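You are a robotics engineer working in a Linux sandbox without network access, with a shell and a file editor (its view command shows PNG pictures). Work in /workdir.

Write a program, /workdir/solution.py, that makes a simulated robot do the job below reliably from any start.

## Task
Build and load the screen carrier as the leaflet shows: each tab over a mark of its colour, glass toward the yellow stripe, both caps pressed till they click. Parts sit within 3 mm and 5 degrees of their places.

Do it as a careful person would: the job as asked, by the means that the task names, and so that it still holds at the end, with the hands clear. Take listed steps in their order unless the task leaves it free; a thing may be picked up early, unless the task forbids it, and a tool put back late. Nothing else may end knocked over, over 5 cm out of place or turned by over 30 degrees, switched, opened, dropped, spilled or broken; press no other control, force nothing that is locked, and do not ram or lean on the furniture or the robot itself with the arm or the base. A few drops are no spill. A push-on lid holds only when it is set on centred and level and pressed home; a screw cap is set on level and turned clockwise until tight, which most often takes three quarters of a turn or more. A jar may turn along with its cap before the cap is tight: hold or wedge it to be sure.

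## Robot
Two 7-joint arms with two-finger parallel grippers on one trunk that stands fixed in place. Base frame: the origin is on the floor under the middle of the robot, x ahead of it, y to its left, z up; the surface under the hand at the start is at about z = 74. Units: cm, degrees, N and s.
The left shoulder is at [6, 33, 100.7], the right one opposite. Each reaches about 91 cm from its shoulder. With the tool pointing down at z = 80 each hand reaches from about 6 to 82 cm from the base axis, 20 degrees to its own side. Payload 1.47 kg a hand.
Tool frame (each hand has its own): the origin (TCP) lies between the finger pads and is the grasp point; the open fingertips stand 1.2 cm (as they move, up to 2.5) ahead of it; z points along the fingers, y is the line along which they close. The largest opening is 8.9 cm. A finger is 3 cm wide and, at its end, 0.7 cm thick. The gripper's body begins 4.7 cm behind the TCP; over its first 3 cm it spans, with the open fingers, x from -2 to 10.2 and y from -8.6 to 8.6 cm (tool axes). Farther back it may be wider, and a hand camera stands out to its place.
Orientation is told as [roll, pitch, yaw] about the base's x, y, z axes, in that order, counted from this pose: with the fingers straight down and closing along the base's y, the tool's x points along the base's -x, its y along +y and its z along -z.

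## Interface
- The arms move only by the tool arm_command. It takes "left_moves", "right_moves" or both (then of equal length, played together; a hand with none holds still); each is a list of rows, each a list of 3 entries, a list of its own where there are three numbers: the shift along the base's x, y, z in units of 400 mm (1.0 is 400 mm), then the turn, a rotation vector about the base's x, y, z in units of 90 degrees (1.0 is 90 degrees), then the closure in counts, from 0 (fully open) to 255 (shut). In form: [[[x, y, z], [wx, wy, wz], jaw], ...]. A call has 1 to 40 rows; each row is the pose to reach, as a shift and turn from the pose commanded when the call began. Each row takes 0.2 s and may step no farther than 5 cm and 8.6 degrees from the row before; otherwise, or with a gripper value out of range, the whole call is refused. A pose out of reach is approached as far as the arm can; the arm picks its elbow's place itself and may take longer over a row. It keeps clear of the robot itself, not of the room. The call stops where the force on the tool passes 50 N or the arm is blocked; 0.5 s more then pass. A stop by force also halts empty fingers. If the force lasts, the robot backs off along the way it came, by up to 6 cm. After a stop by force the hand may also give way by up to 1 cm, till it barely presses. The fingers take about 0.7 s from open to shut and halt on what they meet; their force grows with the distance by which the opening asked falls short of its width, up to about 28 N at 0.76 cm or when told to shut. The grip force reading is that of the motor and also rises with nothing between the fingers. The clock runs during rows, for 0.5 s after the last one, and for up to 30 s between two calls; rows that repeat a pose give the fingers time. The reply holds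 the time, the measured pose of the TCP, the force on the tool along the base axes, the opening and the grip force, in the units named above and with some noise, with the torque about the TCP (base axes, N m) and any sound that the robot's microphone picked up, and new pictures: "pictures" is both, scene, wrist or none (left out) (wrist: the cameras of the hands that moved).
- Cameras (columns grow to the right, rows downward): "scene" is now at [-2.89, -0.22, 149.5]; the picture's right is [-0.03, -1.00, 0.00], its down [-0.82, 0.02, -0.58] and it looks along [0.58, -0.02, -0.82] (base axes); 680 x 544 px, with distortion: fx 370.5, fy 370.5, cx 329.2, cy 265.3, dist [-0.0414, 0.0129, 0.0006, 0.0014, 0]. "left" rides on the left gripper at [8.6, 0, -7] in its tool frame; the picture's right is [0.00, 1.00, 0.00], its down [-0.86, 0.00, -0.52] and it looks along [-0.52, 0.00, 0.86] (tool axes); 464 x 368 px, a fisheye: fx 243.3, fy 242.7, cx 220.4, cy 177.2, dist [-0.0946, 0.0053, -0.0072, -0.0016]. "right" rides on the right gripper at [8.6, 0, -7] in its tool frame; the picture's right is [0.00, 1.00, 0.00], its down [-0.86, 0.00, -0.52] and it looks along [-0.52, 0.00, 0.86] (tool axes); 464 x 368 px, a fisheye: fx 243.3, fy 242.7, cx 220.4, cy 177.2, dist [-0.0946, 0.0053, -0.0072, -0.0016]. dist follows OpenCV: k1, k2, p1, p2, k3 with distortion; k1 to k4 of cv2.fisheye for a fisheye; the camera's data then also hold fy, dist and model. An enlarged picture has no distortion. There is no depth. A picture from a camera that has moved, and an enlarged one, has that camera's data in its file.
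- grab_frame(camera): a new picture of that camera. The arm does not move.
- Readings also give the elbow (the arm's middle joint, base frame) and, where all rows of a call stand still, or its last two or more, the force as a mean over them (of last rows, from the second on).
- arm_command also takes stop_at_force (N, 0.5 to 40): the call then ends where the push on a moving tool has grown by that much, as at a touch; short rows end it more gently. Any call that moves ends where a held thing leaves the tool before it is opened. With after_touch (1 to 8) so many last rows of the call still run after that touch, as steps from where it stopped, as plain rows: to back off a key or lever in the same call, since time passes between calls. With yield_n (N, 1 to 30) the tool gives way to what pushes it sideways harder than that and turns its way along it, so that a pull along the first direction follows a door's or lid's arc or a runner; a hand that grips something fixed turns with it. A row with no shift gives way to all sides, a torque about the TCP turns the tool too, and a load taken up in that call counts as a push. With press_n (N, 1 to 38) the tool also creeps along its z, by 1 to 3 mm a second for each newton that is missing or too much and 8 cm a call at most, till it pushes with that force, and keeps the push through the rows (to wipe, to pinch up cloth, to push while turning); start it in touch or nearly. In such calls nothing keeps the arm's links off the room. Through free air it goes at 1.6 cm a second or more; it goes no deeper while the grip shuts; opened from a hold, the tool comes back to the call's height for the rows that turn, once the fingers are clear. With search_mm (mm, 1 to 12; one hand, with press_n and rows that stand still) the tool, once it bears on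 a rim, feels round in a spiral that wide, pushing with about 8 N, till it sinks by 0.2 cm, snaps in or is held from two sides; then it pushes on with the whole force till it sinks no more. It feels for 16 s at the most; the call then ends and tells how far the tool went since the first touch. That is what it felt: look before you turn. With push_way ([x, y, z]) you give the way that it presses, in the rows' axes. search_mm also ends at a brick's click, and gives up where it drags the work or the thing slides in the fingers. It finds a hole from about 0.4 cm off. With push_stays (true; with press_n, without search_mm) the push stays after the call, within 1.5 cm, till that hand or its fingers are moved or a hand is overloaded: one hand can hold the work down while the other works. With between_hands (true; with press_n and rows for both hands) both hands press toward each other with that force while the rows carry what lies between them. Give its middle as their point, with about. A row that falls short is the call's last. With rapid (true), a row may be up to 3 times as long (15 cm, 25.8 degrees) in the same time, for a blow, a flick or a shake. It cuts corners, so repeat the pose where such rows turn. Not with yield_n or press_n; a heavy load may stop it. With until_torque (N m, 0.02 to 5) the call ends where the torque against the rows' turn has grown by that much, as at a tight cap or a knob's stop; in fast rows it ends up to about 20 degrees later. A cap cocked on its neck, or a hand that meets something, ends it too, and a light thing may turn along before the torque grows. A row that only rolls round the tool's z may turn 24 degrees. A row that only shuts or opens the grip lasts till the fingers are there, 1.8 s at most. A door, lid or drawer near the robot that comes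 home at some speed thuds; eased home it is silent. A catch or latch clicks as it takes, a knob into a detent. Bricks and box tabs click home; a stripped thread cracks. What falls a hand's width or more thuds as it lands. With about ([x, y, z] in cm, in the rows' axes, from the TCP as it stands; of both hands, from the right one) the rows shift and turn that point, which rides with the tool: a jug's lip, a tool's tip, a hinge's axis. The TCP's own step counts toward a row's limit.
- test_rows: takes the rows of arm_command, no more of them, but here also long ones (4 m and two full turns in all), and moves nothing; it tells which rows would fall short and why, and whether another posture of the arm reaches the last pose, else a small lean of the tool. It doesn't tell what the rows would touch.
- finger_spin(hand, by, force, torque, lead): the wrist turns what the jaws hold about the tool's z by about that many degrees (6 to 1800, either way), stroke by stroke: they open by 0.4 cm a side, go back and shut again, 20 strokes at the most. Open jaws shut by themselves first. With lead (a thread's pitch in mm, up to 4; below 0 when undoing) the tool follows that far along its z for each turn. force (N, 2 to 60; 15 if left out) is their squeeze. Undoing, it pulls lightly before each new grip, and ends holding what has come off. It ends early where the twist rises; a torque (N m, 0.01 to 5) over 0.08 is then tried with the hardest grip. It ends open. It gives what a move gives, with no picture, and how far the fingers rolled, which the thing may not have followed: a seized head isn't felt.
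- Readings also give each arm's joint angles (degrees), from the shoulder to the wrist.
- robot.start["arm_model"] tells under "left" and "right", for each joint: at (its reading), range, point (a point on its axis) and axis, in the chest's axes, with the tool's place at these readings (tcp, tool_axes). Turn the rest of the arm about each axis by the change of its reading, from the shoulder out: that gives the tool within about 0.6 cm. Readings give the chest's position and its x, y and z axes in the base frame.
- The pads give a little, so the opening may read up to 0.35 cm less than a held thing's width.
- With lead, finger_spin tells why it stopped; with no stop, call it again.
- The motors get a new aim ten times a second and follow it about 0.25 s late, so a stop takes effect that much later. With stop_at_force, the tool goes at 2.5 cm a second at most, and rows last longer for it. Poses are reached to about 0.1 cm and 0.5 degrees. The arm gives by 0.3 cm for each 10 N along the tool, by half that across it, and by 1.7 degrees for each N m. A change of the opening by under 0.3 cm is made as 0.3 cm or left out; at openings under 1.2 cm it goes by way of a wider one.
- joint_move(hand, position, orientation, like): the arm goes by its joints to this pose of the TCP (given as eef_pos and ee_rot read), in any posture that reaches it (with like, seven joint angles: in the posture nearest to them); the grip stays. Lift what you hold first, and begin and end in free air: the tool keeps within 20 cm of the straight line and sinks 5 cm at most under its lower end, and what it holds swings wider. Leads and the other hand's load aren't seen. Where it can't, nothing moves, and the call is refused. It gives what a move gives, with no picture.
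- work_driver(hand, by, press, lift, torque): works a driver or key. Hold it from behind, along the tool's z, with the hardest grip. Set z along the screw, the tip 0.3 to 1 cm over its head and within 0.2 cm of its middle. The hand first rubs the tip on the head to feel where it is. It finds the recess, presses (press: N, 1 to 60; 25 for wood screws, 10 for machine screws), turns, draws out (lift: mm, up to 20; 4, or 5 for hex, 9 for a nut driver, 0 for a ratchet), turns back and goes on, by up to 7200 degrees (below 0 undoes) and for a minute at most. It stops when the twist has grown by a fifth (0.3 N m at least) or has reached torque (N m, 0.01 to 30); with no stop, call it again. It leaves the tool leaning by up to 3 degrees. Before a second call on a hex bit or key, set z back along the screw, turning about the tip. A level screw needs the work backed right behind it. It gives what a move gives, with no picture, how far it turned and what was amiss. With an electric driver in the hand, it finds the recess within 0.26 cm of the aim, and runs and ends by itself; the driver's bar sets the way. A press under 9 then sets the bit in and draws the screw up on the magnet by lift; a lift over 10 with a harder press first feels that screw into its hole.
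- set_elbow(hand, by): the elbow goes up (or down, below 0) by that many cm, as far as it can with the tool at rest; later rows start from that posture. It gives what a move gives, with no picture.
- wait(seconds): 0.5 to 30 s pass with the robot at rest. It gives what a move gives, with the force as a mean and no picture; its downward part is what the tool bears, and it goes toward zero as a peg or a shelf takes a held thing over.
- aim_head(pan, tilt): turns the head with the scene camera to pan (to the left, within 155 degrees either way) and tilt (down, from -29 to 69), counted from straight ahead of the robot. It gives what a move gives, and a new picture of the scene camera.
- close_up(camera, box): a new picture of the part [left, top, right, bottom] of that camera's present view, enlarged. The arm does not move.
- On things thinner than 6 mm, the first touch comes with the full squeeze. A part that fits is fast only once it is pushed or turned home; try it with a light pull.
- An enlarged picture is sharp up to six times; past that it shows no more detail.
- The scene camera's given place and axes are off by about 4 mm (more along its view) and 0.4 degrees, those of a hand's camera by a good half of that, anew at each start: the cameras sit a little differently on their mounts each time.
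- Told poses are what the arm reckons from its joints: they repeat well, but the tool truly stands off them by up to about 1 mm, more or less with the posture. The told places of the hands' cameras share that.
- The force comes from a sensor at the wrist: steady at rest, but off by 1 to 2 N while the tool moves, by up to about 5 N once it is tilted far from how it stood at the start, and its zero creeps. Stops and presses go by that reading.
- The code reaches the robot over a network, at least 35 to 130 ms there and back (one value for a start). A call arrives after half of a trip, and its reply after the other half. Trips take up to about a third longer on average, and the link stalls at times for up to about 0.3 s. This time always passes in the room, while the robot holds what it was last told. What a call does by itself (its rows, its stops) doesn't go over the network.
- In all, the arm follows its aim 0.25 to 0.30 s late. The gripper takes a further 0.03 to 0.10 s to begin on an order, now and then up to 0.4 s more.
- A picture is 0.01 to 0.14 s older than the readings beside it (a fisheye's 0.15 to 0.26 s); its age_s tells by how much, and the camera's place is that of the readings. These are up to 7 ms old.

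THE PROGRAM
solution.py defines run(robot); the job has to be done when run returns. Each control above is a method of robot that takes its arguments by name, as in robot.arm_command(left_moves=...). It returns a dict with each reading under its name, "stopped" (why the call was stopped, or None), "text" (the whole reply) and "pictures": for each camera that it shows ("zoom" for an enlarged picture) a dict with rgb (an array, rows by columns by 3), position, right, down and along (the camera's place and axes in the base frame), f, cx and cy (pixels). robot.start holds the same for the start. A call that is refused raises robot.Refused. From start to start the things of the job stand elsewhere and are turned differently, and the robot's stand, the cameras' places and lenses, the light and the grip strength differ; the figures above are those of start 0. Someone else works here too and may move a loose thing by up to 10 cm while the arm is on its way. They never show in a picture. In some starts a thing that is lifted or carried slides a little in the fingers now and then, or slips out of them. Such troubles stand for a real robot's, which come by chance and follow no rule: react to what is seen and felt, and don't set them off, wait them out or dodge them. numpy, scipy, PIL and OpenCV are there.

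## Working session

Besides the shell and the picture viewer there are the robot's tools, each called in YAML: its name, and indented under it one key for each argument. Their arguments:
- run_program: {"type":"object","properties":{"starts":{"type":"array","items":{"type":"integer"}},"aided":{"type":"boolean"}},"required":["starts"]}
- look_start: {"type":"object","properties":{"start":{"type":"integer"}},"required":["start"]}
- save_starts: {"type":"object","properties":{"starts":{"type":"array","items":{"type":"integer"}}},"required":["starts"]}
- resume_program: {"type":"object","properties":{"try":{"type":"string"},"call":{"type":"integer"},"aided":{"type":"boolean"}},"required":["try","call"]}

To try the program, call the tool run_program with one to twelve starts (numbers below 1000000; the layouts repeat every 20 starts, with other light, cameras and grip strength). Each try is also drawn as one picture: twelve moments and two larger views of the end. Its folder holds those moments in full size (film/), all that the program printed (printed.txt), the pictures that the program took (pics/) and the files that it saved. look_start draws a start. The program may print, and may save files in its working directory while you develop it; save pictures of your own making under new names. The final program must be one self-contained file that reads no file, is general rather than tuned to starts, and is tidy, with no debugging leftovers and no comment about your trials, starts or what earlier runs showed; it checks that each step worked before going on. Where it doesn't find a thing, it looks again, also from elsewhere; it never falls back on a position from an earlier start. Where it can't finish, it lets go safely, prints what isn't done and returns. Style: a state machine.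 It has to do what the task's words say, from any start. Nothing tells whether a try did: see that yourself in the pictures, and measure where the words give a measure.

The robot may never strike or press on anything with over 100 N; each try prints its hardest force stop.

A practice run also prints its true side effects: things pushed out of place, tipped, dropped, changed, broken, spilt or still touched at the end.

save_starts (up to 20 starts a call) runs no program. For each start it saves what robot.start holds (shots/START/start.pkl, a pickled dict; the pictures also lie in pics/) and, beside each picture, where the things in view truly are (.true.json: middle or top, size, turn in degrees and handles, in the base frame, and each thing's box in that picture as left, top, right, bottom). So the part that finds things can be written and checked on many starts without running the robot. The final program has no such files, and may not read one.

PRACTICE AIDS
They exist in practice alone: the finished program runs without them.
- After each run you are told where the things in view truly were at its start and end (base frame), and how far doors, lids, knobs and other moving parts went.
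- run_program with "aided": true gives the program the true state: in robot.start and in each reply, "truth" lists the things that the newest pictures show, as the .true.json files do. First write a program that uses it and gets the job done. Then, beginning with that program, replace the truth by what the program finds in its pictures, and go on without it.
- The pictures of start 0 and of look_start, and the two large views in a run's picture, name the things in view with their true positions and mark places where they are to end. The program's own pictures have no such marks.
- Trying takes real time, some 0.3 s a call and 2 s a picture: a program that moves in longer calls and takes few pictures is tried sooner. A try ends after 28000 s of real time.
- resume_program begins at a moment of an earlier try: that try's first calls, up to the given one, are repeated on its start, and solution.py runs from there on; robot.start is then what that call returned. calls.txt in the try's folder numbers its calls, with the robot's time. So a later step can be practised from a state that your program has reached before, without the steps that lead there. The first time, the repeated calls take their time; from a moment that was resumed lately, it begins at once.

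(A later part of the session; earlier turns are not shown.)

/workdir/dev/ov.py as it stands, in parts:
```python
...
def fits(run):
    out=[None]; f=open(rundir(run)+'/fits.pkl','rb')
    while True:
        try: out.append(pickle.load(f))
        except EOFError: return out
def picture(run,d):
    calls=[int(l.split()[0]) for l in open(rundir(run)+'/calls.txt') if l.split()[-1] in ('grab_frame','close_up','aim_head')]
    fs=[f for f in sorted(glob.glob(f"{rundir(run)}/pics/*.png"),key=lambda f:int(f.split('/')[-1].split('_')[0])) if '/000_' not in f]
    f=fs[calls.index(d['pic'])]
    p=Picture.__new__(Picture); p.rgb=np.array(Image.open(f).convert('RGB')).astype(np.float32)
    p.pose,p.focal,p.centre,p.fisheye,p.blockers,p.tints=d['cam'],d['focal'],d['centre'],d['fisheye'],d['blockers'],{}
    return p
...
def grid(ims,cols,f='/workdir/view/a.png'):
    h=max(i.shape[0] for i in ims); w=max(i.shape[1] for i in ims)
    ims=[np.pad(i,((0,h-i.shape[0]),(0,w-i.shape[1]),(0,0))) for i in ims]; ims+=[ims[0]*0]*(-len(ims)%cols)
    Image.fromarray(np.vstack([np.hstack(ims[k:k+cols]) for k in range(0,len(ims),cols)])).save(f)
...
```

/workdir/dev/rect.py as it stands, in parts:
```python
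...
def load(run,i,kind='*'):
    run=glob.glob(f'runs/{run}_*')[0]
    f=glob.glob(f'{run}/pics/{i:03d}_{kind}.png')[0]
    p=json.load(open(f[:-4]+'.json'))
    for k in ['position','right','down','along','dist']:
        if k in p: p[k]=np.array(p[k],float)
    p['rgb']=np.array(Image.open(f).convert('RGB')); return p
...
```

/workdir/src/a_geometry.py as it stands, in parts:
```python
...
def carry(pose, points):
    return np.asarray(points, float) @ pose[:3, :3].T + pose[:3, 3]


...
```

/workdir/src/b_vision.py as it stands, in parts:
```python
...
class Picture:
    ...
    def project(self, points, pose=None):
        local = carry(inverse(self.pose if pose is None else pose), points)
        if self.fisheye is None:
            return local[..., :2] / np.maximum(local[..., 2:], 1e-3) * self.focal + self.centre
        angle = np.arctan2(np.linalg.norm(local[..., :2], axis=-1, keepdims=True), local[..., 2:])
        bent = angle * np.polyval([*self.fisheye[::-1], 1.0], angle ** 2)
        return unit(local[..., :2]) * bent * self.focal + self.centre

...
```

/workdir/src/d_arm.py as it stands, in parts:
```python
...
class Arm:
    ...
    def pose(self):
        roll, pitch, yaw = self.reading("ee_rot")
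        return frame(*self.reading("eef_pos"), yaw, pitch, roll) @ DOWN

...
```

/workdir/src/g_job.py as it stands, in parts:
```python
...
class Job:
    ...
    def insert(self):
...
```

```bash
cd /workdir && cat dev/tail.py dev/brief.sh dev/ov.py dev/mod.py dev/sheet.py build.sh; ls runs; ls -a
```

```text
STATES_DEV = "find_base calibrate survey choose find_part find_screen grasp align insert press release check finish slide_base slide_holder arrange recover drag_holder press_top lift inspect put_back".split()

# ======================= development logging
import sys as _sys, time as _time, os as _os, pickle as _pickle
_LOG = open("log.txt", "w")
_S = {"n": 0, "pic": 0, "job": None, "truth": None, "k": 0}
def L(*a):
    _LOG.write(" ".join(str(x) for x in a) + "\n"); _LOG.flush()
def F(v, n=2):
    return "[" + " ".join(f"{x:.{n}f}" for x in np.ravel(v)) + "]"
_call = Link.call
def call(self, control, **a):
    r = _call(self, control, **a)
    _S["n"] += 1
    if r.get("pictures"): _S["pic"] = _S["n"]
    hand = next((h for h in SHOULDERS if f"{h}_moves" in a), None)
    if hand:
        g = lambda k: r[f"{hand}_{k}"]
        extra = {k: v for k, v in a.items() if not k.endswith("_moves")}
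        snd = [l for l in r["text"].split("\n") if any(w in l.lower() for w in ("sound", "click", "thud", "heard", "micro", "search", "felt"))]
        L(f"    #{_S['n']} t{r['time']:.0f} {hand[0]} n{len(a[hand+'_moves'])}", F(g("eef_pos")), F(g("ee_rot"), 1), "F", F(g("wrist_force"), 1), "M", F(g("moment")), "o", g("opening"), extra or "", (r["stopped"] or "").replace("stopped in ","").replace("the force on the tool","force")[:70], snd or "")
    elif control not in ("grab_frame", "close_up"):
        L(f"    #{_S['n']} {control}", a, r.get("stopped") or "")
    if r.get("pictures") and r.get("truth"):
        _S["truth"] = r["truth"]
        j = _S["job"]
        if j.held is not None and j.arm is not None:
            k = j.seat.kind; p = j.arm.pose @ j.held
            t = truth_near(k, p)
            if t: L("      held truth: rel", F(t[0]), "yaw", f"{t[1]:.1f}", "tilt", t[2])
    return r
Link.call = call
_NAMES = {"base": ("carrier base", 90, -0.8), "side panel": ("ribbed", 270, 3.3), "cross rail": ("notched", 0, 0.7), "keeper bar": ("keeper", 90, 0.5), "cap": ("cap", 0, 0.85), "screen holder": ("screen holder", 0, -1.1)}
for _c, _h in TAB_HEIGHTS.items(): _NAMES[f"{_c} screen"] = (_c, 180, (7.4 - _h) / 2)
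def truth_near(kind, pose):
    name, dyaw, dz = _NAMES[kind.name]
    c = carry(pose, (0, 0, -dz))
    T = [t for t in _S["truth"] or [] if name in t["name"]]
    if not T: return None
    t = min(T, key=lambda t: np.linalg.norm(t["centre"] - c))
    return pose[:3, :3].T @ (t["centre"] - c), (t["yaw"] + dyaw - heading(pose) + 90) % 180 - 90, t["tilt"]
_KINDS = [BASE, HOLDER, PANEL, RAIL, BAR, CAP, *SCREENS.values()]
_fit = fit
def fit(picture, edges, guess, freedom, reach=0.4, **kw):
    r = _fit(picture, edges, guess, freedom, reach, **kw)
    kind = next((k for k in _KINDS if k.edges is edges), None)
    t = kind and truth_near(kind, r.pose)
    _S["k"] += 1
    L(f"      fit{_S['k']} pic{_S['pic']} {kind.name if kind else 'group'} sup {r.support:.2f} of {r.matches.expected} moved", F(unframe(inverse(guess) @ r.pose)), "at", F(unframe(r.pose)[:4]), f"truth {F(t[0])} {t[1]:.1f} tilt {t[2]}" if t else "")
    _pickle.dump(dict(pic=_S["pic"], cam=picture.pose, focal=picture.focal, centre=picture.centre, fisheye=picture.fisheye, blockers=list(picture.blockers), edges=edges, guess=guess, pose=r.pose, freedom=freedom, reach=reach, shape=picture.rgb.shape), _FITS); _FITS.flush()
    return r
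_FITS = open("fits.pkl", "wb")
_search = search
def search(picture, patches, centre, *a, **kw):
    t0 = _time.process_time()
    r = _search(picture, patches, centre, *a, **kw)
    kind = next((k for k in _KINDS if k.patches is patches), None)
    L(f"      search pic{_S['pic']} {kind.name if kind else 'group'} {_time.process_time()-t0:.1f}s", *[f"{s:.2f}{F(unframe(p)[[0,1,3]],1)}" for s, p in r])
    return r
def _wrap_state(name):
    f = getattr(Job, name)
    def g(self):
        _S["job"] = self
        L(name, self.bench.todo[0].kind.name if self.bench.todo else "", f"step {len(self.bench.built)}")
        r = f(self)
        if name == "choose" and self.plan is not None: L("      plan", self.plan.hand, f"{self.plan.cost:.1f}", F(unframe(self.plan.grip @ DOWN), 1), F(unframe(self.plan.seat_grip @ DOWN), 1))
        if name == "calibrate": L("      cameras", *[F(unframe(a.camera_correction)) for a in self.arms.values()], F(unframe(self.bench.base)))
        if name == 'arrange': L('      slide', F(self.slide), 'drag', F(self.drag))
        if name == "insert": L("      short", f"{self.short:.2f}")
        return r
    setattr(Job, name, g)
import inspect as _inspect
for _n in STATES_DEV:
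    if hasattr(Job, _n): _wrap_state(_n)
_again = Job.again
def again(self, state, reason, *a, **k):
    L("!! AGAIN", reason); print("again:", len(self.bench.built), reason)
    return _again(self, state, reason, *a, **k)
Job.again = again
#!/bin/bash
# brief.sh RUNDIR-prefix [from-regex] [to-regex]: compact log
f=$(ls -d /workdir/runs/$1* | head -1)/log.txt
awk -v a="${2:-.}" -v b="${3:-ZZZZ}" '$0~a{p=1} p&&$0~b{exit} p' $f | sed 's/ M \[[^]]*\]//; s/stop_at_force/saf/; s/(\(left\|right\) hand)//; s/force changed.*/STOP/; s/-0\.00/0/g; s/0\.00/0/g' | cut -c1-170
# overlay of logged fits: ov.py RUN k,k,k [scale] [cols]
import sys,glob,pickle; sys.path.insert(0,'/workdir/dev')
from mod import *
from PIL import Image
def rundir(r): return sorted(glob.glob(f'/workdir/runs/{r}*'))[0]
def fits(run):
    out=[None]; f=open(rundir(run)+'/fits.pkl','rb')
    while True:
        try: out.append(pickle.load(f))
        except EOFError: return out
def picture(run,d):
    calls=[int(l.split()[0]) for l in open(rundir(run)+'/calls.txt') if l.split()[-1] in ('grab_frame','close_up','aim_head')]
    fs=[f for f in sorted(glob.glob(f"{rundir(run)}/pics/*.png"),key=lambda f:int(f.split('/')[-1].split('_')[0])) if '/000_' not in f]
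    f=fs[calls.index(d['pic'])]
    p=Picture.__new__(Picture); p.rgb=np.array(Image.open(f).convert('RGB')).astype(np.float32)
    p.pose,p.focal,p.centre,p.fisheye,p.blockers,p.tints=d['cam'],d['focal'],d['centre'],d['fisheye'],d['blockers'],{}
    return p
def overlay(p,edges,pose,s=2,crop=True,label=''):
    im=cv2.resize(p.rgb.astype(np.uint8),None,fx=s,fy=s,interpolation=cv2.INTER_CUBIC)
    m=match_edges(p,edges,pose,0.04); pl=moved_edges(edges,pose)
    clean=(pl[:,12]==0)|(np.sum((pl[:,:3]-p.pose[:3,3])*pl[:,6:9],1)>0)
    P=pl[clean&p.sees(pl[:,:3]),:3]
    px=lambda uv:tuple(np.round((uv+.5)*s-.5).astype(int))
    for uv in p.project(P): cv2.circle(im,px(uv),1,(255,0,0),-1)
    if len(m.points):
        for uv,e in zip(p.project(carry(pose,m.points)),m.misses(pose)): cv2.circle(im,px(uv),1,(0,255,0) if abs(e)<1 else (255,255,0),-1)
    cv2.putText(im,label,(4,16),0,.6,(255,0,255),2)
    return im
def grid(ims,cols,f='/workdir/view/a.png'):
    h=max(i.shape[0] for i in ims); w=max(i.shape[1] for i in ims)
    ims=[np.pad(i,((0,h-i.shape[0]),(0,w-i.shape[1]),(0,0))) for i in ims]; ims+=[ims[0]*0]*(-len(ims)%cols)
    Image.fromarray(np.vstack([np.hstack(ims[k:k+cols]) for k in range(0,len(ims),cols)])).save(f)
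if __name__=='__main__':
    run=sys.argv[1]; Fs=fits(run); s=float(sys.argv[3]) if len(sys.argv)>3 else 2
    grid([overlay(picture(run,Fs[int(k)]),Fs[int(k)]['edges'],Fs[int(k)]['pose'],s,label=k) for k in sys.argv[2].split(',')],int(sys.argv[4]) if len(sys.argv)>4 else 2)
import glob
exec(''.join(open(f).read() for f in sorted(glob.glob('/workdir/src/[a-f]_*.py'))))
import sys,glob
from PIL import Image, ImageDraw
run=glob.glob(f'runs/{sys.argv[1]}_*')[0] if not '/' in sys.argv[1] else sys.argv[1]
sel=sys.argv[2].split(',') ; cols=int(sys.argv[3]) if len(sys.argv)>3 else 3; sz=int(sys.argv[4]) if len(sys.argv)>4 else 600
ids=[]
for s in sel:
    if '-' in s: a,b=s.split('-'); ids+=list(range(int(a),int(b)+1))
    else: ids.append(int(s))
fs=[f for i in ids for f in sorted(glob.glob(f'{run}/pics/{i:03d}_*.png'))]
ims=[Image.open(f).convert('RGB') for f in fs]
hh=max(int(sz*i.height/max(i.width,i.height)) for i in ims)
W=Image.new('RGB',(cols*sz,((len(fs)+cols-1)//cols)*hh))
for k,(f,im) in enumerate(zip(fs,ims)):
    s=sz/max(im.size); im=im.resize((int(im.width*s),int(im.height*s)),Image.LANCZOS)
    ImageDraw.Draw(im).text((3,3),f.split('/')[-1],fill=(255,255,0))
    W.paste(im,((k%cols)*sz,(k//cols)*hh))
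W.save('view/a.png')
#!/bin/bash
cd /workdir
cat src/[a-z]_*.py > solution.py
[ "$1" = final ] || cat dev/tail.py >> solution.py
python -m py_compile solution.py && rm -rf __pycache__ && wc -l solution.py
002_start1
003_start14
004_start0
005_start0
006_start0
007_start0
008_start10
009_start10
010_start10
011_start20
011_start21
011_start22
011_start23
011_start24
011_start25
011_start26
011_start27
011_start28
011_start29
011_start30
011_start31
012_start32
012_start33
012_start34
012_start35
012_start36
012_start37
012_start38
012_start39
013_start0
014_start0
015_start1
015_start10
015_start14
015_start2
.
..
.gitignore
build.sh
dev
pics
runs
shots
solution.py
src
start0
view
```

View /workdir/start0/pics/000_scene.png

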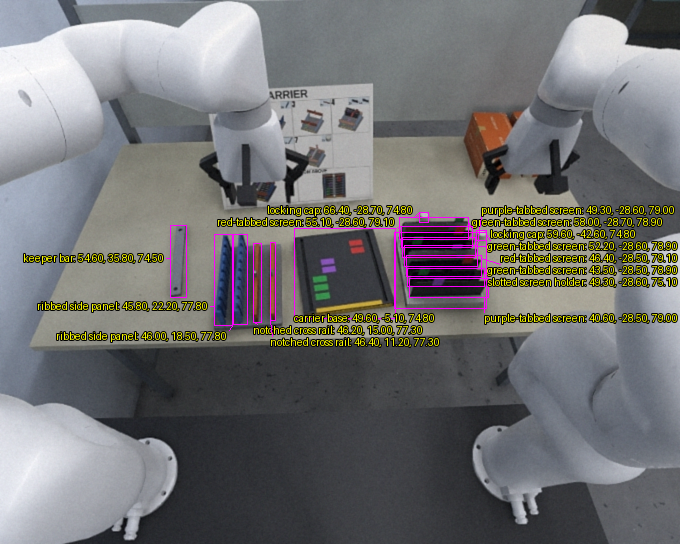

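```bash
cd /workdir && mkdir -p backup && cp -r src backup/src_ctx3 && ls runs/015_start1 runs/015_start1/film && dev/brief.sh 015_start1/ "^choose cap step 12" 2>/dev/null | head -5; awk '/^choose cap step 13/{p=1} p' runs/015_start1/log.txt | sed 's/stop_at_force/saf/; s/(\(left\|right\) hand)//; s/force changed.*/STOP/; s/-0\.00/0/g; s/0\.00/0/g' | cut -c1-170 | head -90
```

```text
runs/015_start1:
calls.txt
film
film.png
fits.pkl
log.txt
pics
printed.txt
solution.py

runs/015_start1/film:
00_0s.png
01_23s.png
02_51s.png
03_72s.png
04_98s.png
05_128s.png
06_164s.png
07_210s.png
08_262s.png
09_328s.png
10_411s.png
11_510s.png
choose cap step 13
      plan right 0.5 [0.3 0.6 1.3 60.0 15.0 -0.0] [0.0 0.6 1.3 90.0 15.0 -0.0]
find_part cap step 13
    #255 t455 r n21 [40.89 -48.08 89.21] [-0.1 14.9 59.9] F [-0.2 -0.5 0.3] M [0.05 -0.03 0] o 8.88   
      search pic256 cap 0.1s 1.05[41.0 -48.5 0.0]
      fit101 pic256 cap sup 0.97 of 32 moved [-0.05 0.04 0 0 0 0] at [40.95 -48.46 75.70 0] truth [0.15 0.06 -0.05] -13.0 tilt 0
grasp cap step 13
    #257 t456 r n2 [40.88 -48.08 89.20] [-0.1 14.9 59.9] F [-0.2 -0.5 0.4] M [0.05 -0.04 0] o 3.95   
    #258 t458 r n6 [41.22 -47.93 79.46] [-0.1 14.9 59.9] F [0.2 -0.1 0.7] M [0 0.02 0] o 3.95   
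    #259 t460 r n6 [41.32 -47.94 76.93] [-0.1 14.9 59.9] F [0.1 -0.7 0.5] M [0.08 0 -0.02] o 3.95 {'saf': 6.0}  
    #260 t461 r n2 [41.29 -47.93 76.93] [-0.1 14.9 59.9] F [0.4 -0.7 0.5] M [0.07 0.06 -0.03] o 2.15   
    #261 t463 r n3 [41.24 -47.92 78.95] [-0.1 14.9 59.9] F [0.5 -0.4 0.4] M [0.03 0.07 -0.03] o 2.15   
align cap step 13
    #262 t467 r n21 [49.23 -8.19 91.08] [-0.3 15.0 92.5] F [0.4 -0.3 0.3] M [0.01 0.07 -0.01] o 2.15   
      held truth: rel [0.04 0.12 0] yaw 16.4 tilt 0
      fit102 pic263 cap sup 0.76 of 25 moved [-0.19 0.01 0.31 0 0.08 0] at [49.07 -8.82 90.16 2.58] truth [0.23 0.11 -0.31] 16.4 tilt 0
      fit103 pic263 group sup 0.89 of 299 moved [0.03 0.04 0 0.02 0 0] at [58.71 -8.29 74.00 2.59] 
      fit104 pic263 cross rail sup 1.00 of 50 moved [0.02 0.12 0 -0.15 0 0] at [67.98 -7.85 83.30 92.44] truth [-0.06 -0.22 0] -0.4 tilt 0
      fit105 pic263 cross rail sup 0.98 of 82 moved [-0.01 -0.02 0 -0.12 0 0] at [49.34 -8.73 83.30 92.47] truth [-0.08 -0.15 0] -0.5 tilt 0
insert cap step 13
    #264 t469 r n3 [49.30 -8.16 89.07] [-0.3 15.0 92.5] F [0.2 -0.3 0.1] M [0 0.03 0] o 2.15   
    #265 t470 r n5 [49.37 -8.07 88.22] [-0.3 15.0 92.6] F [0.1 -0.4 1.0] M [0.04 0.02 -0.01] o 2.15 {'saf': 10.0} row 5 : STOP
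    #266 t471 r n2 [49.27 -8.14 89.12] [0.2 14.9 92.7] F [0.0 -0.2 0.3] M [-0.01 -0.01 0] o 2.15   
!! AGAIN the cap does not go in
      short 0.99
align cap step 13
    #267 t473 r n3 [49.26 -8.09 91.11] [0.2 14.9 92.7] F [0.3 -0.2 0.5] M [0.01 0.04 -0.01] o 2.15   
      held truth: rel [0.02 0.11 0.07] yaw 16.4 tilt 1
      fit106 pic268 cap sup 0.68 of 25 moved [-0.15 0.01 0.28 0 0.14 0] at [49.14 -8.71 90.16 2.65] truth [0.17 0.10 -0.21] 16.4 tilt 1
      fit107 pic268 group sup 0.88 of 298 moved [0.03 -0.01 0 -0.01 0 0] at [58.74 -8.30 74.00 2.58] 
      fit108 pic268 cross rail sup 1.00 of 47 moved [-0.04 0.15 0 -0.10 0 0] at [67.98 -7.93 83.30 92.48] truth [0.02 -0.22 0] -0.5 tilt 0
      fit109 pic268 cross rail sup 0.99 of 80 moved [0 -0.02 0 -0.09 0 0] at [49.37 -8.72 83.30 92.49] truth [-0.09 -0.12 0] -0.5 tilt 0
insert cap step 13
    #269 t474 r n3 [49.31 -8.11 89.12] [0.2 14.9 92.7] F [0.1 -0.6 0.5] M [0.06 0.02 0] o 2.15   
    #270 t476 r n5 [49.37 -8.13 88.17] [-0.3 14.9 92.6] F [-0.1 -0.5 0.4] M [0.03 -0.02 0.01] o 2.15 {'saf': 10.0} row 5 : STOP
    #271 t477 r n2 [49.32 -8.14 89.12] [0.2 14.8 92.3] F [-0.1 -0.5 0.2] M [0.05 0 0] o 2.15   
!! AGAIN the cap does not go in
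      short 0.94
align cap step 13
    #272 t478 r n3 [49.31 -8.11 91.21] [0.1 14.8 92.7] F [0.2 -0.3 0.7] M [0.02 0.03 -0.01] o 2.15   
      held truth: rel [-0.03 0.13 0.07] yaw 16.3 tilt 1
      fit110 pic273 cap sup 0.67 of 24 moved [-0.22 0.01 0.29 0 0.08 0] at [49.11 -8.73 90.27 2.67] truth [0.20 0.12 -0.22] 16.3 tilt 1
      fit111 pic273 group sup 0.90 of 299 moved [-0.01 -0.01 0 0 0 0] at [58.73 -8.31 74.00 2.58] 
      fit112 pic273 cross rail sup 1.00 of 47 moved [-0.01 0.04 0 -0.11 0 0] at [68.08 -7.90 83.30 92.47] truth [-0.01 -0.22 0] -0.5 tilt 0
      fit113 pic273 cross rail sup 0.97 of 80 moved [0.01 -0.02 0 -0.05 0 0] at [49.36 -8.73 83.30 92.52] truth [0.02 -0.14 0] -0.5 tilt 0
insert cap step 13
    #274 t479 r n3 [49.46 -8.14 89.15] [0.2 14.8 92.7] F [-0.3 -0.3 0.5] M [0.02 -0.03 0.01] o 2.15   
    #275 t481 r n5 [49.58 -8.05 88.20] [0.1 14.8 92.7] F [0.2 -0.5 0.2] M [0.04 0.03 -0.01] o 2.15 {'saf': 10.0} row 5 : STOP
    #276 t482 r n2 [49.51 -8.12 89.07] [0.2 14.8 92.7] F [0.1 -0.6 0.5] M [0.05 0.02 -0.01] o 2.15   
!! AGAIN the cap does not go in
      short 0.97
align cap step 13
    #277 t483 r n3 [49.32 -8.15 91.15] [0.1 14.8 92.7] F [0.0 -0.6 0.4] M [0.05 0 0] o 2.15   
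      held truth: rel [-0.04 0.17 0.03] yaw 16.3 tilt 1
      fit114 pic278 cap sup 0.64 of 25 moved [-0.17 0.01 0.27 0 0.17 0] at [49.18 -8.77 90.19 2.67] truth [0.14 0.16 -0.24] 16.3 tilt 1
      fit115 pic278 group sup 0.92 of 298 moved [0.01 0 0 -0.03 0 0] at [58.74 -8.31 74.00 2.55] 
      fit116 pic278 cross rail sup 1.00 of 47 moved [-0.03 0.06 0 -0.07 0 0] at [68.07 -7.93 83.30 92.48] truth [-0.08 -0.22 0] -0.5 tilt 0
      fit117 pic278 cross rail sup 0.99 of 80 moved [0.01 -0.01 0 -0.03 0 0] at [49.36 -8.72 83.30 92.52] truth [0.01 -0.14 0] -0.5 tilt 0
insert cap step 13
    #279 t484 r n3 [49.13 -8.12 89.14] [0.1 14.8 92.7] F [0.1 -0.5 0.9] M [0.06 0.02 0] o 2.15   
    #280 t486 r n5 [49.15 -8.12 88.22] [-0.2 14.8 92.7] F [0.2 -0.5 0.7] M [0.05 0.04 -0.01] o 2.15 {'saf': 10.0} row 5 : STOP
    #281 t487 r n2 [49.08 -8.17 89.10] [-0.2 14.8 92.2] F [0.1 -0.3 0.6] M [0.02 0.02 0] o 2.15   
!! AGAIN the cap does not go in
      short 0.99
align cap step 13
    #282 t488 r n3 [49.27 -8.12 91.12] [-0.1 14.8 92.7] F [0.1 -0.4 0.3] M [0.01 0.01 0] o 2.15   
      held truth: rel [0 0.14 0.06] yaw 16.3 tilt 1
      fit118 pic283 cap sup 0.72 of 25 moved [-0.17 0.01 0.27 0 0.15 0] at [49.13 -8.74 90.16 2.73] truth [0.18 0.13 -0.21] 16.3 tilt 1
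      fit119 pic283 group sup 0.94 of 299 moved [-0.01 -0.02 0 0 0 0] at [58.74 -8.33 74.00 2.55] 
      fit120 pic283 cross rail sup 1.00 of 47 moved [-0.03 0.07 0 -0.08 0 0] at [68.05 -7.95 83.30 92.48] truth [-0.07 -0.24 0] -0.5 tilt 0
      fit121 pic283 cross rail sup 1.00 of 80 moved [0.01 -0.02 0 -0.08 0 0] at [49.37 -8.74 83.30 92.47] truth [0.04 -0.14 0] -0.5 tilt 0
insert cap step 13
    #284 t490 r n3 [49.28 -7.91 89.11] [-0.1 14.8 92.7] F [0.5 -0.6 0.5] M [0.07 0.07 -0.02] o 2.15   
    #285 t491 r n5 [49.38 -7.94 88.21] [-0.3 14.9 92.1] F [0.0 -0.2 1.4] M [0.02 0 0] o 2.15 {'saf': 10.0} row 5 : STOP
    #286 t492 r n2 [49.34 -7.98 89.08] [0.2 14.9 92.3] F [0.2 -0.4 0.5] M [0.03 0.03 0] o 2.15   
!! AGAIN the cap does not go in
      short 0.98
align cap step 13
    #287 t493 r n3 [49.28 -8.10 91.13] [0.1 14.9 92.3] F [0.3 -0.2 0.3] M [0 0.04 -0.01] o 2.15   
      held truth: rel [0 0.13 0.05] yaw 16.7 tilt 1
      fit122 pic288 cap sup 0.64 of 25 moved [-0.15 0.01 0.29 0 0.13 0] at [49.15 -8.72 90.19 2.28] truth [0.16 0.11 -0.24] 16.7 tilt 1
      fit123 pic288 group sup 0.94 of 298 moved [0.01 0 0 -0.02 0 0] at [58.74 -8.33 74.00 2.53] 
      fit124 pic288 cross rail sup 1.00 of 47 moved [-0.04 0.08 0 -0.10 0 0] at [68.05 -7.96 83.30 92.43] truth [-0.05 -0.24 0] -0.4 tilt 0
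      fit125 pic288 cross rail sup 0.99 of 80 moved [0.01 -0.01 0 -0.02 0 0] at [49.37 -8.74 83.30 92.51] truth [0.03 -0.14 0] -0.5 tilt 0
insert cap step 13
    #289 t495 r n3 [49.32 -8.34 89.14] [0.1 14.9 92.3] F [0.0 -0.5 0.7] M [0.06 0 0.01] o 2.15   
    #290 t496 r n5 [49.43 -8.25 87.24] [-0.2 14.8 92.3] F [-0.7 -0.9 6.5] M [0.03 0.05 0] o 2.15 {'saf': 10.0}  
      short 0.01
press cap step 13
    #291 t497 r n2 [49.50 -8.13 87.20] [-0.4 14.8 92.2] F [-2.0 -1.1 14.4] M [-0.04 0.11 -0.01] o 2.15   
```

```bash
cd /workdir && for r in 014_start0 015_start1; do echo == $r; grep -E "cameras|^      plan|held truth|^align" -A0 runs/$r/log.txt | head -1; awk '/^      plan/{pl=$2} /^align/{a=1; k=$2" "$3} a&&/held truth/{h=$0} a&&/fit[0-9]+ /{print pl,k,"|",h,"|",$0; a=0}' runs/$r/log.txt | sed 's/  */ /g; s/held truth: rel//; s/ at \[.*//; s/-0\.00/0/g; s/0\.00/0/g; s/fit[0-9]* pic[0-9]* [a-z ]*sup/sup/' | head -16; done
```

```text
== 014_start0
      cameras [0.06 0.22 -0.11 -0.11 0.02 -0.09] [-0.17 0.19 0.19 -0.07 -0.22 0.01] [49.48 -5.11 74.00 7.16 0.00 0.00] (array([ 0.11561671, -0.00298488,  0.        ]), np.float64(-0.16116911822133773), 0)
left side panel |  [0.05 -0.03 -0.05] yaw 0.0 tilt 1 | sup 0.96 of 47 moved [-0.03 0.02 -0.04 -0.01 0.26 0]
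left side panel |  [-0.02 0.04 0] yaw -0.1 tilt 0 | sup 0.96 of 47 moved [-0.08 0.05 0.05 0.04 0.13 0]
left cross rail |  [0.01 0.02 -0.01] yaw -0.0 tilt 0 | sup 1.00 of 45 moved [0.01 0.02 0.09 0.10 -0.36 0]
left cross rail |  [0.04 0.06 0.02] yaw -0.1 tilt 0 | sup 0.78 of 45 moved [0.05 0.03 0.14 0.05 0.14 0]
right red screen |  [-0.05 -0.02 -0.04] yaw 0.1 tilt 0 | sup 0.62 of 24 moved [-0.01 0.05 0.16 -0.21 0.56 0]
right red screen |  [-0.01 0.03 0.06] yaw -0.3 tilt 0 | sup 0.71 of 24 moved [0 0.03 0.13 -0.16 0.45 0]
right purple screen |  [0.03 0.06 0] yaw -0.2 tilt 0 | sup 0 of 0 moved [0 0 0 0 0 0]
right purple screen |  [-0.15 0.03 -0.06] yaw 0.1 tilt 0 | sup 0 of 0 moved [0 0 0 0 0 0]
right green screen |  [-0.03 -0.04 -0.04] yaw -0.2 tilt 0 | sup 0 of 0 moved [0 0 0 0 0 0]
right green screen |  [-0.06 0.07 -0.03] yaw -0.3 tilt 0 | sup 0 of 0 moved [0 0 0 0 0 0]
right green screen |  [-0.10 0.08 -0.04] yaw -0.3 tilt 0 | sup 0 of 0 moved [0 0 0 0 0 0]
right green screen |  [-0.12 0.05 0.04] yaw -0.4 tilt 0 | sup 0 of 0 moved [0 0 0 0 0 0]
left keeper bar |  [-0.15 0.04 0.05] yaw -0.3 tilt 0 | sup 1.00 of 64 moved [-0.10 0.04 0.01 0.12 -0.03 0]
right cap step |  [0.04 0.09 -0.03] yaw 74.0 tilt 0 | sup 0.54 of 28 moved [-0.07 0 -0.12 0 0.71 0]
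right cap step |  [0.03 0.11 -0.01] yaw -16.3 tilt 0 | sup 0.58 of 26 moved [-0.20 0 -0.13 0 0.65 0]
== 015_start1
      cameras [0.03 0.17 0.22 0.06 0.10 -0.32] [0.04 0.04 -0.05 0.11 0.20 -0.27] [58.74 -8.32 74.00 2.45 0.00 0.00]
left side panel |  [0.02 0.04 0.04] yaw -0.3 tilt 1 | sup 0.96 of 46 moved [0.03 0.04 0.05 -0.19 0.10 0]
right side panel |  [-0.07 0 0.02] yaw -0.4 tilt 1 | sup 0.94 of 36 moved [-0.18 0 0.06 0.11 -0.12 0]
right cross rail |  [0.10 0.02 0] yaw -0.2 tilt 0 | sup 0.78 of 58 moved [0.08 0.08 0.16 0.15 -0.26 0]
left cross rail |  [-0.14 0.08 -0.04] yaw 0.4 tilt 0 | sup 0.63 of 57 moved [0.05 0.08 0.12 -0.19 -0.01 0]
right red screen |  [0.02 0 0.02] yaw -0.3 tilt 0 | sup 0.71 of 24 moved [-0.01 0.07 0.05 -0.13 0.21 0]
right red screen |  [-0.09 -0.02 0.06] yaw -0.3 tilt 0 | sup 0.71 of 24 moved [-0.01 0.07 0.06 -0.18 0.23 0]
right purple screen |  [-0.09 0.02 0.01] yaw -0.2 tilt 0 | sup 0 of 0 moved [0 0 0 0 0 0]
right purple screen |  [-0.04 0 0.04] yaw -0.4 tilt 0 | sup 0 of 0 moved [0 0 0 0 0 0]
right green screen |  [-0.25 -0.06 0] yaw -0.5 tilt 0 | sup 0 of 0 moved [0 0 0 0 0 0]
right green screen |  [-0.18 -0.07 -0.06] yaw -0.5 tilt 0 | sup 0 of 0 moved [0 0 0 0 0 0]
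right green screen |  [-0.12 0.02 0] yaw -0.4 tilt 0 | sup 0 of 0 moved [0 0 0 0 0 0]
left keeper bar |  [-0.20 -0.11 0.02] yaw 0.4 tilt 0 | sup 1.00 of 66 moved [-0.18 0.02 0.05 -0.15 -0.20 0]
right cap step |  [0.02 0.10 0] yaw 47.0 tilt 0 | sup 0.29 of 28 moved [-0.04 0 -0.11 0 -0.05 0]
right cap step |  [0.04 0.12 0] yaw 16.4 tilt 0 | sup 0.76 of 25 moved [-0.19 0.01 0.31 0 0.08 0]
right cap step |  [0.02 0.11 0.07] yaw 16.4 tilt 1 | sup 0.68 of 25 moved [-0.15 0.01 0.28 0 0.14 0]
right cap step |  [-0.03 0.13 0.07] yaw 16.3 tilt 1 | sup 0.67 of 24 moved [-0.22 0.01 0.29 0 0.08 0]
```

```bash
cd /workdir && python dev/ov.py 015_start1 102,105 2.5 2 && python - <<'E'
from PIL import Image
im=Image.open('/workdir/view/a.png'); print(im.size)
w=im.width//2
a=im.crop((250,150,900,750)); b=im.crop((w+250,150,w+900,750))
W=Image.new('RGB',(1300,600)); W.paste(a,(0,0)); W.paste(b,(650,0)); W.save('/workdir/view/a.png')
E
```

```text
(2320, 920)
```

View /workdir/view/a.png

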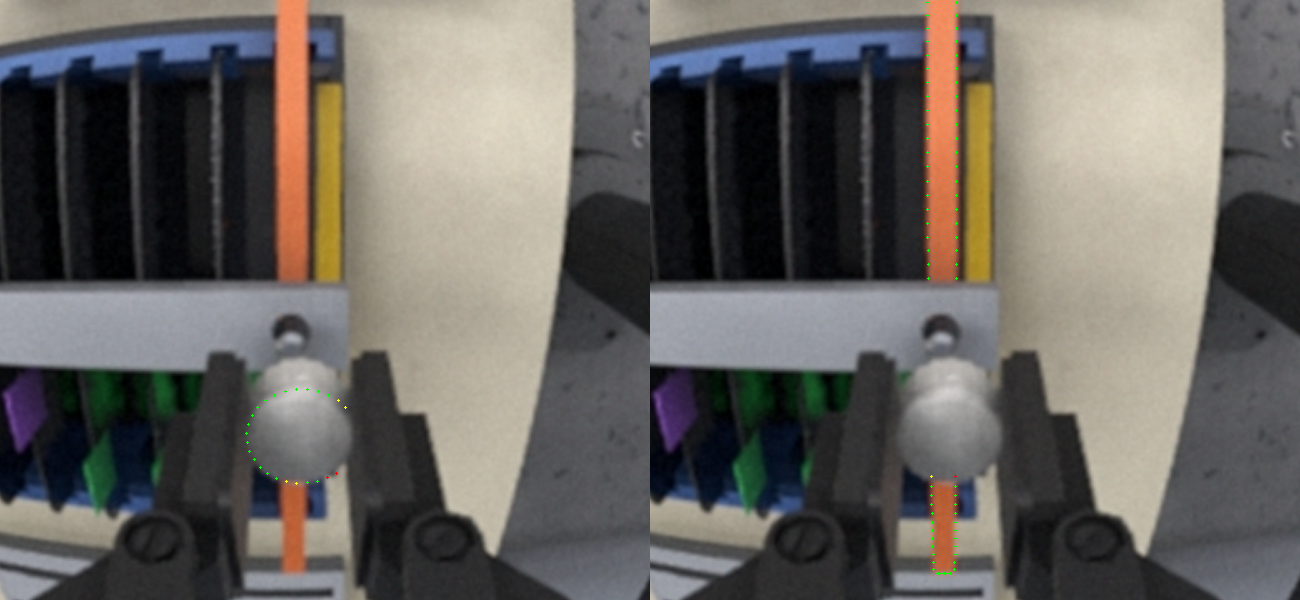

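```bash
cd /workdir && dev/brief.sh 015_start2 "^choose cross rail" | grep -E "held truth|^align|^grasp|short|plan|cross rail sup|^choose" | cut -c1-140 | head -40; dev/brief.sh 015_start2 "^grasp cross rail" | head -14; python - <<'E'
import json,glob
for n in range(20):
    fs=glob.glob(f'/workdir/shots/{n}/pics/*scene*.true.json')+glob.glob(f'/workdir/shots/{n}/*scene*.true.json')
    if not fs: continue
    T=json.load(open(fs[0])); T=T if isinstance(T,list) else T.get('things',T)
    print(n,[(t['name'][:9],t['centre'][:2],t['yaw']) for t in T if any(k in t['name'] for k in('carrier base','keeper','screen holder'))])
E
```

```text
choose cross rail step 2
      plan left 0.2 [-1.0 0.0 0.3 -0.0 0.0 0.0] [1.0 0.0 0.3 180.0 0.0 0.0]
      fit23 pic62 cross rail sup 0.95 of 114 moved [0.30 0.06 0 0.86 0 0] at [64.10 28.95 78.00 178.86] truth [0 0.05 0] 0.1 tilt 0
grasp cross rail step 2
align cross rail step 2
      held truth: rel [0.02 -0.05 -0.06] yaw -0.4 tilt 0
      fit24 pic69 cross rail sup 0.79 of 58 moved [0.04 -0.08 0.07 0.09 0.06 0] at [48.66 3.78 85.53 -88.51] truth [-0.02 0.03 -0.13] -0.5 t
      short 0
      fit33 pic76 cross rail sup 0.92 of 114 moved [0.04 -0.02 0.09 -0.06 -0.80 0] at [48.62 3.94 83.39 -89.00] truth [0.03 0.08 -0.09] 0.0 
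choose cross rail step 3
      plan left 0.2 [-1.0 0.0 0.3 -0.0 0.0 0.0] [1.0 0.0 0.3 180.0 0.0 0.0]
      fit34 pic78 cross rail sup 0.95 of 64 moved [0.28 -0.07 0 -0.18 0 0] at [64.02 25.17 78.00 178.82] truth [-0.08 0.07 0] 0.2 tilt 0
grasp cross rail step 3
align cross rail step 3
      held truth: rel [0.04 -0.06 -0.66] yaw 0.1 tilt 2
      fit35 pic86 cross rail sup 0.77 of 60 moved [0.04 -0.08 -0.39 0.08 1.31 0] at [67.28 4.30 85.07 -89.03] truth [0.02 0.02 -0.27] 0.0 ti
      short 0.60
align cross rail step 3
      held truth: rel [0.08 -0.07 -0.55] yaw -0.5 tilt 2
      fit43 pic93 cross rail sup 0.82 of 60 moved [0.09 -0.10 -0.48 0.03 2.63 0] at [67.27 4.18 85.07 -88.47] truth [0.02 0.03 -0.07] -0.5 t
      short 0.59
align cross rail step 3
      held truth: rel [0.12 -0.07 -0.55] yaw 0.4 tilt 2
      fit51 pic100 cross rail sup 0.82 of 60 moved [0.10 -0.09 -0.44 0.07 2.07 0] at [67.28 4.12 85.11 -88.32] truth [0.04 0.02 -0.11] 0.3 t
      short 0.60
align cross rail step 3
      held truth: rel [0.07 0 -0.56] yaw -0.4 tilt 2
      fit59 pic107 cross rail sup 0.80 of 51 moved [0.09 -0.07 -0.41 0 2.13 0] at [67.33 4.09 85.14 -88.60] truth [0.02 0.07 -0.14] -0.4 til
      short 0.58
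align cross rail step 3
      held truth: rel [0.11 0 -0.59] yaw -0.4 tilt 2
      fit67 pic114 cross rail sup 0.83 of 60 moved [0.09 -0.09 -0.46 0.07 2.23 0] at [67.31 4.11 85.03 -88.53] truth [0.05 0.09 -0.13] -0.5 
      short 0.56
align cross rail step 3
      held truth: rel [0.07 -0.07 -0.53] yaw 0.0 tilt 2
      fit75 pic121 cross rail sup 0.83 of 60 moved [0.09 -0.12 -0.44 0.15 2.23 0] at [67.25 4.08 85.09 -88.86] truth [0.01 0.05 -0.09] -0.1 
      short 0.58
align cross rail step 3
      held truth: rel [0.07 -0.01 -0.55] yaw -0.5 tilt 2
      fit83 pic128 cross rail sup 0.85 of 60 moved [0.08 -0.09 -0.48 0.09 2.41 0] at [67.21 4.19 85.07 -88.41] truth [0.02 0.09 -0.07] -0.6 
grasp cross rail step 2
    #63 t125 l n2 [64.80 29.06 89.22] [-0.1 -0.1 178.0] F [0.0 -0.2 -0.2] o 2.2   
    #64 t127 l n5 [65.15 28.93 81.51] [-0.1 0.0 179.0] F [-0.2 0.0 0.0] o 2.2   
    #65 t129 l n7 [65.10 28.94 78.31] [-0.1 0.0 179.0] F [0.1 0.0 0.0] o 2.2 {'saf': 6.0}  
    #66 t130 l n2 [65.09 28.93 78.31] [-0.1 0.0 178.9] F [0.4 -0.3 0.0] o 0.79   
    #67 t132 l n3 [65.07 28.94 80.28] [-0.1 0.0 179.0] F [-0.1 0.0 -0.7] o 0.79   
align cross rail step 2
    #68 t136 l n19 [48.77 2.83 85.77] [-0.1 -0.1 91.4] F [-0.1 0.1 -0.5] o 0.79   
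      held truth: rel [0.02 -0.05 -0.06] yaw -0.4 tilt 0
      fit24 pic69 cross rail sup 0.79 of 58 moved [0.04 -0.08 0.07 0.09 0.06 0] at [48.66 3.78 85.53 -88.51] truth [-0.02 0.03 -0.13] -0.5 tilt 0
      fit25 pic69 group sup 0.97 of 201 moved [0.11 -0.05 0 -0.10 0 0] at [58.04 4.14 74.00 -178.99] 
      fit26 pic69 side panel sup 0 of 44 moved [0 0 0 0 0 0] at [58.18 -4.21 81.13 1.01] truth [0.02 0.11 0.07] -0.0 tilt 4
      fit27 pic69 side panel sup 0.91 of 46 moved [0.03 0.06 0 -0.05 0 0] at [58.21 -3.85 81.13 0.97] truth [-0.02 -0.25 0.07] 0.0 tilt 4
      fit28 pic69 side panel sup 0.91 of 46 moved [0.03 -0.24 0 -0.04 0 0] at [58.21 -3.85 81.13 0.97] truth [-0.02 -0.25 0.07] 0.0 tilt 4
0 [('carrier b', [49.6, -5.1], -83.0), ('keeper ba', [54.6, 35.8], 98.0), ('slotted s', [49.3, -28.6], -91.0)]
1 [('carrier b', [58.9, -8.3], -88.0), ('keeper ba', [53.1, 35.7], -102.0), ('slotted s', [53.0, -31.1], -87.0)]
2 [('carrier b', [58.1, 4.1], 91.0), ('keeper ba', [74.9, 54.3], -49.0)]
3 [('carrier b', [58.3, -10.0], -90.0), ('keeper ba', [69.8, 27.5], 110.0)]
4 [('carrier b', [56.5, -5.2], -75.0), ('keeper ba', [60.9, 41.3], -97.0)]
5 [('carrier b', [58.6, -1.2], -103.0), ('keeper ba', [54.9, 36.2], 97.0)]
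6 [('carrier b', [55.2, -6.8], 102.0), ('keeper ba', [55.3, 35.5], 68.0)]
7 [('carrier b', [60.4, 9.3], -2.0), ('keeper ba', [73.9, 52.0], 61.0), ('slotted s', [69.7, -14.6], -91.0)]
8 [('carrier b', [67.1, 1.0], -99.0), ('keeper ba', [67.8, 45.4], 67.0), ('slotted s', [66.7, -23.4], -84.0)]
9 [('carrier b', [59.2, 5.0], -91.0), ('keeper ba', [68.7, 49.9], -31.0), ('slotted s', [58.9, -20.0], -104.0)]
10 [('carrier b', [68.7, 2.7], -83.0), ('keeper ba', [64.6, 41.9], 95.0)]
11 [('carrier b', [65.8, -4.4], -74.0), ('keeper ba', [60.3, 41.5], -137.0), ('slotted s', [71.0, -30.0], -92.0)]
12 [('carrier b', [65.4, 11.5], 171.0), ('keeper ba', [66.1, 56.9], -31.0)]
13 [('carrier b', [49.3, -4.8], 179.0), ('keeper ba', [44.4, 40.3], -87.0), ('slotted s', [40.3, -29.3], -98.0)]
14 [('carrier b', [65.8, -2.2], -85.0), ('keeper ba', [59.9, 43.4], -98.0)]
15 [('carrier b', [58.6, 4.9], -92.0), ('keeper ba', [67.4, 49.2], -1.0)]
16 [('carrier b', [70.3, -6.6], 93.0), ('keeper ba', [73.6, 29.6], 89.0)]
17 [('carrier b', [49.1, 2.0], 171.0), ('keeper ba', [50.5, 42.8], -113.0), ('slotted s', [52.4, -23.4], -93.0)]
18 [('carrier b', [53.8, 10.0], 88.0), ('keeper ba', [54.9, 52.5], 141.0), ('slotted s', [60.3, -14.8], -81.0)]
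19 [('carrier b', [53.8, -0.8], 0.0), ('keeper ba', [60.0, 42.3], 84.0)]
```

```bash
cd /workdir && grep -H "cap sup" runs/01[1-5]*/log.txt | grep -v " of 2[0-9] " | sed 's/log.txt: *//; s/runs\///; s/-0\.00/0/g; s/0\.00/0/g' | cut -c1-150 | head -20; cat > dev/t_cap.py <<'E'
import sys; sys.path.insert(0,'/workdir/dev')
from ov import *
ims=[]
for run,k in [('015_start1',101),('015_start1',102),('015_start1',92),('014_start0',88)]:
    d=fits(run)[k]; p=picture(run,d); c=p.project(d['pose'][:3,3]).astype(int)
    r=int(2.2*p.focal[0]/np.linalg.norm(d['pose'][:3,3]-p.pose[:3,3]))
    a=p.rgb[max(0,c[1]-r):c[1]+r,max(0,c[0]-r):c[0]+r].astype(np.uint8)
    ims.append(cv2.resize(a,(360,360),interpolation=cv2.INTER_CUBIC)); print(len(d['edges']))
grid(ims,4)
E
grep -n "cap sup" runs/015_start1/log.txt runs/014_start0/log.txt | cut -c1-70 | head -20
```

```text
014_start0/fit83 pic245 cap sup 1.00 of 32 moved [0.01 -0.03 0 0 0 0] at [59.41 -42.63 75.70 0] truth [0.19 0.03 -0.05] 44.0 tilt 0
014_start0/fit88 pic261 cap sup 0.94 of 32 moved [-0.05 -0.17 0.20 0.02 0.01 0] at [58.78 -4.14 86.20 7.34] truth [0.14 0.12 -0.15] 73.7 tilt 0
014_start0/fit89 pic263 cap sup 1.00 of 32 moved [0.02 0.01 0 0 0 0] at [66.32 -28.79 75.70 0] truth [0.08 0.09 -0.05] -46.0 tilt 0
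014_start0/fit94 pic279 cap sup 0.91 of 32 moved [0.06 -0.09 0.17 0 -0.11 0] at [40.21 -6.34 86.17 7.34] truth [0.12 0.23 -0.22] -16.3 tilt 0
015_start1/fit94 pic235 cap sup 1.00 of 32 moved [0 -0.04 0 0 0 0] at [56.60 -44.74 75.70 0] truth [0.20 0.04 -0.05] 17.0 tilt 0
015_start1/fit100 pic254 cap sup 0.97 of 32 moved [-0.11 -0.18 0.22 -0.01 0.05 0] at [67.97 -8.11 86.22 2.55] truth [0.24 0.20 -0.27] 47.4 tilt 0
015_start1/fit101 pic256 cap sup 0.97 of 32 moved [-0.05 0.04 0 0 0 0] at [40.95 -48.46 75.70 0] truth [0.15 0.06 -0.05] -13.0 tilt 0
015_start1/fit127 pic298 cap sup 0.97 of 32 moved [-0.02 -0.14 0.20 0 -0.02 0] at [49.28 -8.86 86.20 2.58] truth [0.13 0.05 -0.25] 16.4 tilt 0
runs/015_start1/log.txt:435:      fit94 pic235 cap sup 1.00 of 32 move
runs/015_start1/log.txt:445:      fit95 pic242 cap sup 0.29 of 28 move
runs/015_start1/log.txt:466:      fit100 pic254 cap sup 0.97 of 32 mov
runs/015_start1/log.txt:472:      fit101 pic256 cap sup 0.97 of 32 mov
runs/015_start1/log.txt:482:      fit102 pic263 cap sup 0.76 of 25 mov
runs/015_start1/log.txt:495:      fit106 pic268 cap sup 0.68 of 25 mov
runs/015_start1/log.txt:508:      fit110 pic273 cap sup 0.67 of 24 mov
runs/015_start1/log.txt:521:      fit114 pic278 cap sup 0.64 of 25 mov
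runs/015_start1/log.txt:534:      fit118 pic283 cap sup 0.72 of 25 mov
runs/015_start1/log.txt:547:      fit122 pic288 cap sup 0.64 of 25 mov
runs/015_start1/log.txt:566:      fit127 pic298 cap sup 0.97 of 32 mov
runs/014_start0/log.txt:437:      fit83 pic245 cap sup 1.00 of 32 move
runs/014_start0/log.txt:447:      fit84 pic252 cap sup 0.54 of 28 move
runs/014_start0/log.txt:464:      fit88 pic261 cap sup 0.94 of 32 move
runs/014_start0/log.txt:470:      fit89 pic263 cap sup 1.00 of 32 move
runs/014_start0/log.txt:481:      fit90 pic271 cap sup 0.58 of 26 move
runs/014_start0/log.txt:497:      fit94 pic279 cap sup 0.91 of 32 move
```

```bash
cd /workdir && sed -i "s/\[('015_start1',101),('015_start1',102),('015_start1',92),('014_start0',88)\]/[('015_start1',101),('015_start1',94),('014_start0',83),('014_start0',88)]/" dev/t_cap.py && python dev/t_cap.py
```

```text
32
32
32
32
```

View /workdir/view/a.png

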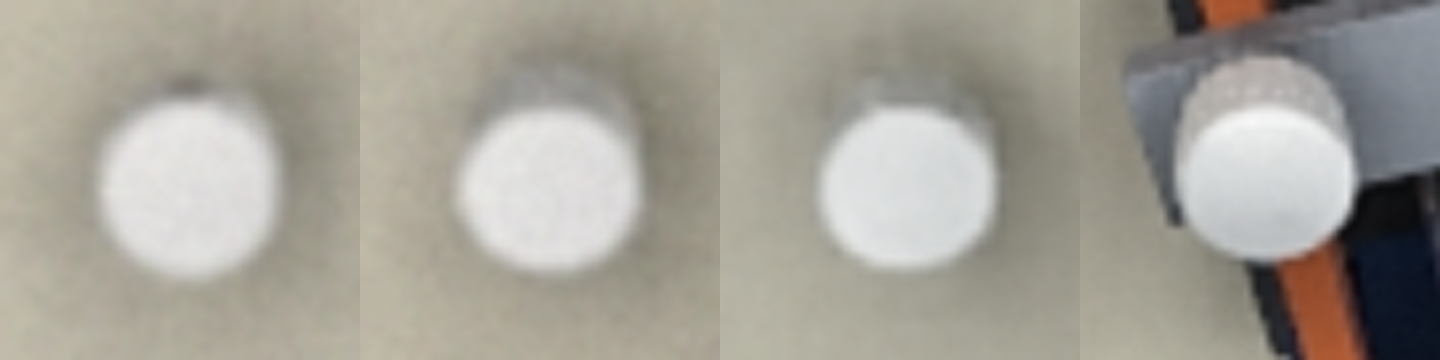

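```bash
cd /workdir && awk '/^align .* screen/{a=1} a&&/fit[0-9]+ /{print $1,$2,$3,$4; a=0}' runs/015_start1/log.txt | tr '\n' ';'; cat > dev/t_scr.py <<'E'
import sys; sys.path.insert(0,'/workdir/dev')
from ov import *
run=sys.argv[1]; Fs=fits(run); ims=[]
for k in map(int,sys.argv[2].split(',')):
    d=Fs[k]; p=picture(run,d)
    im=cv2.resize(p.rgb.astype(np.uint8),None,fx=3,fy=3,interpolation=cv2.INTER_CUBIC)
    for x in (-8.2,8.2):
        u,v=(p.project(carry(d['guess'],(x,0,0)))+.5)*3-.5
        cv2.line(im,(int(u)+40,int(v)),(int(u)+70,int(v)),(255,255,0),1)
    ims.append(im[120:1080,661-130:661+130])
grid(ims,len(ims))
E
```

```text
fit47 pic104 red screen;fit53 pic120 red screen;fit59 pic137 purple screen;fit65 pic156 purple screen;fit71 pic172 green screen;fit77 pic188 green screen;fit83 pic206 green screen;
```

```bash
cd /workdir && python dev/t_scr.py 015_start1 47,59,65,71,83
```

```text
(no output)
```

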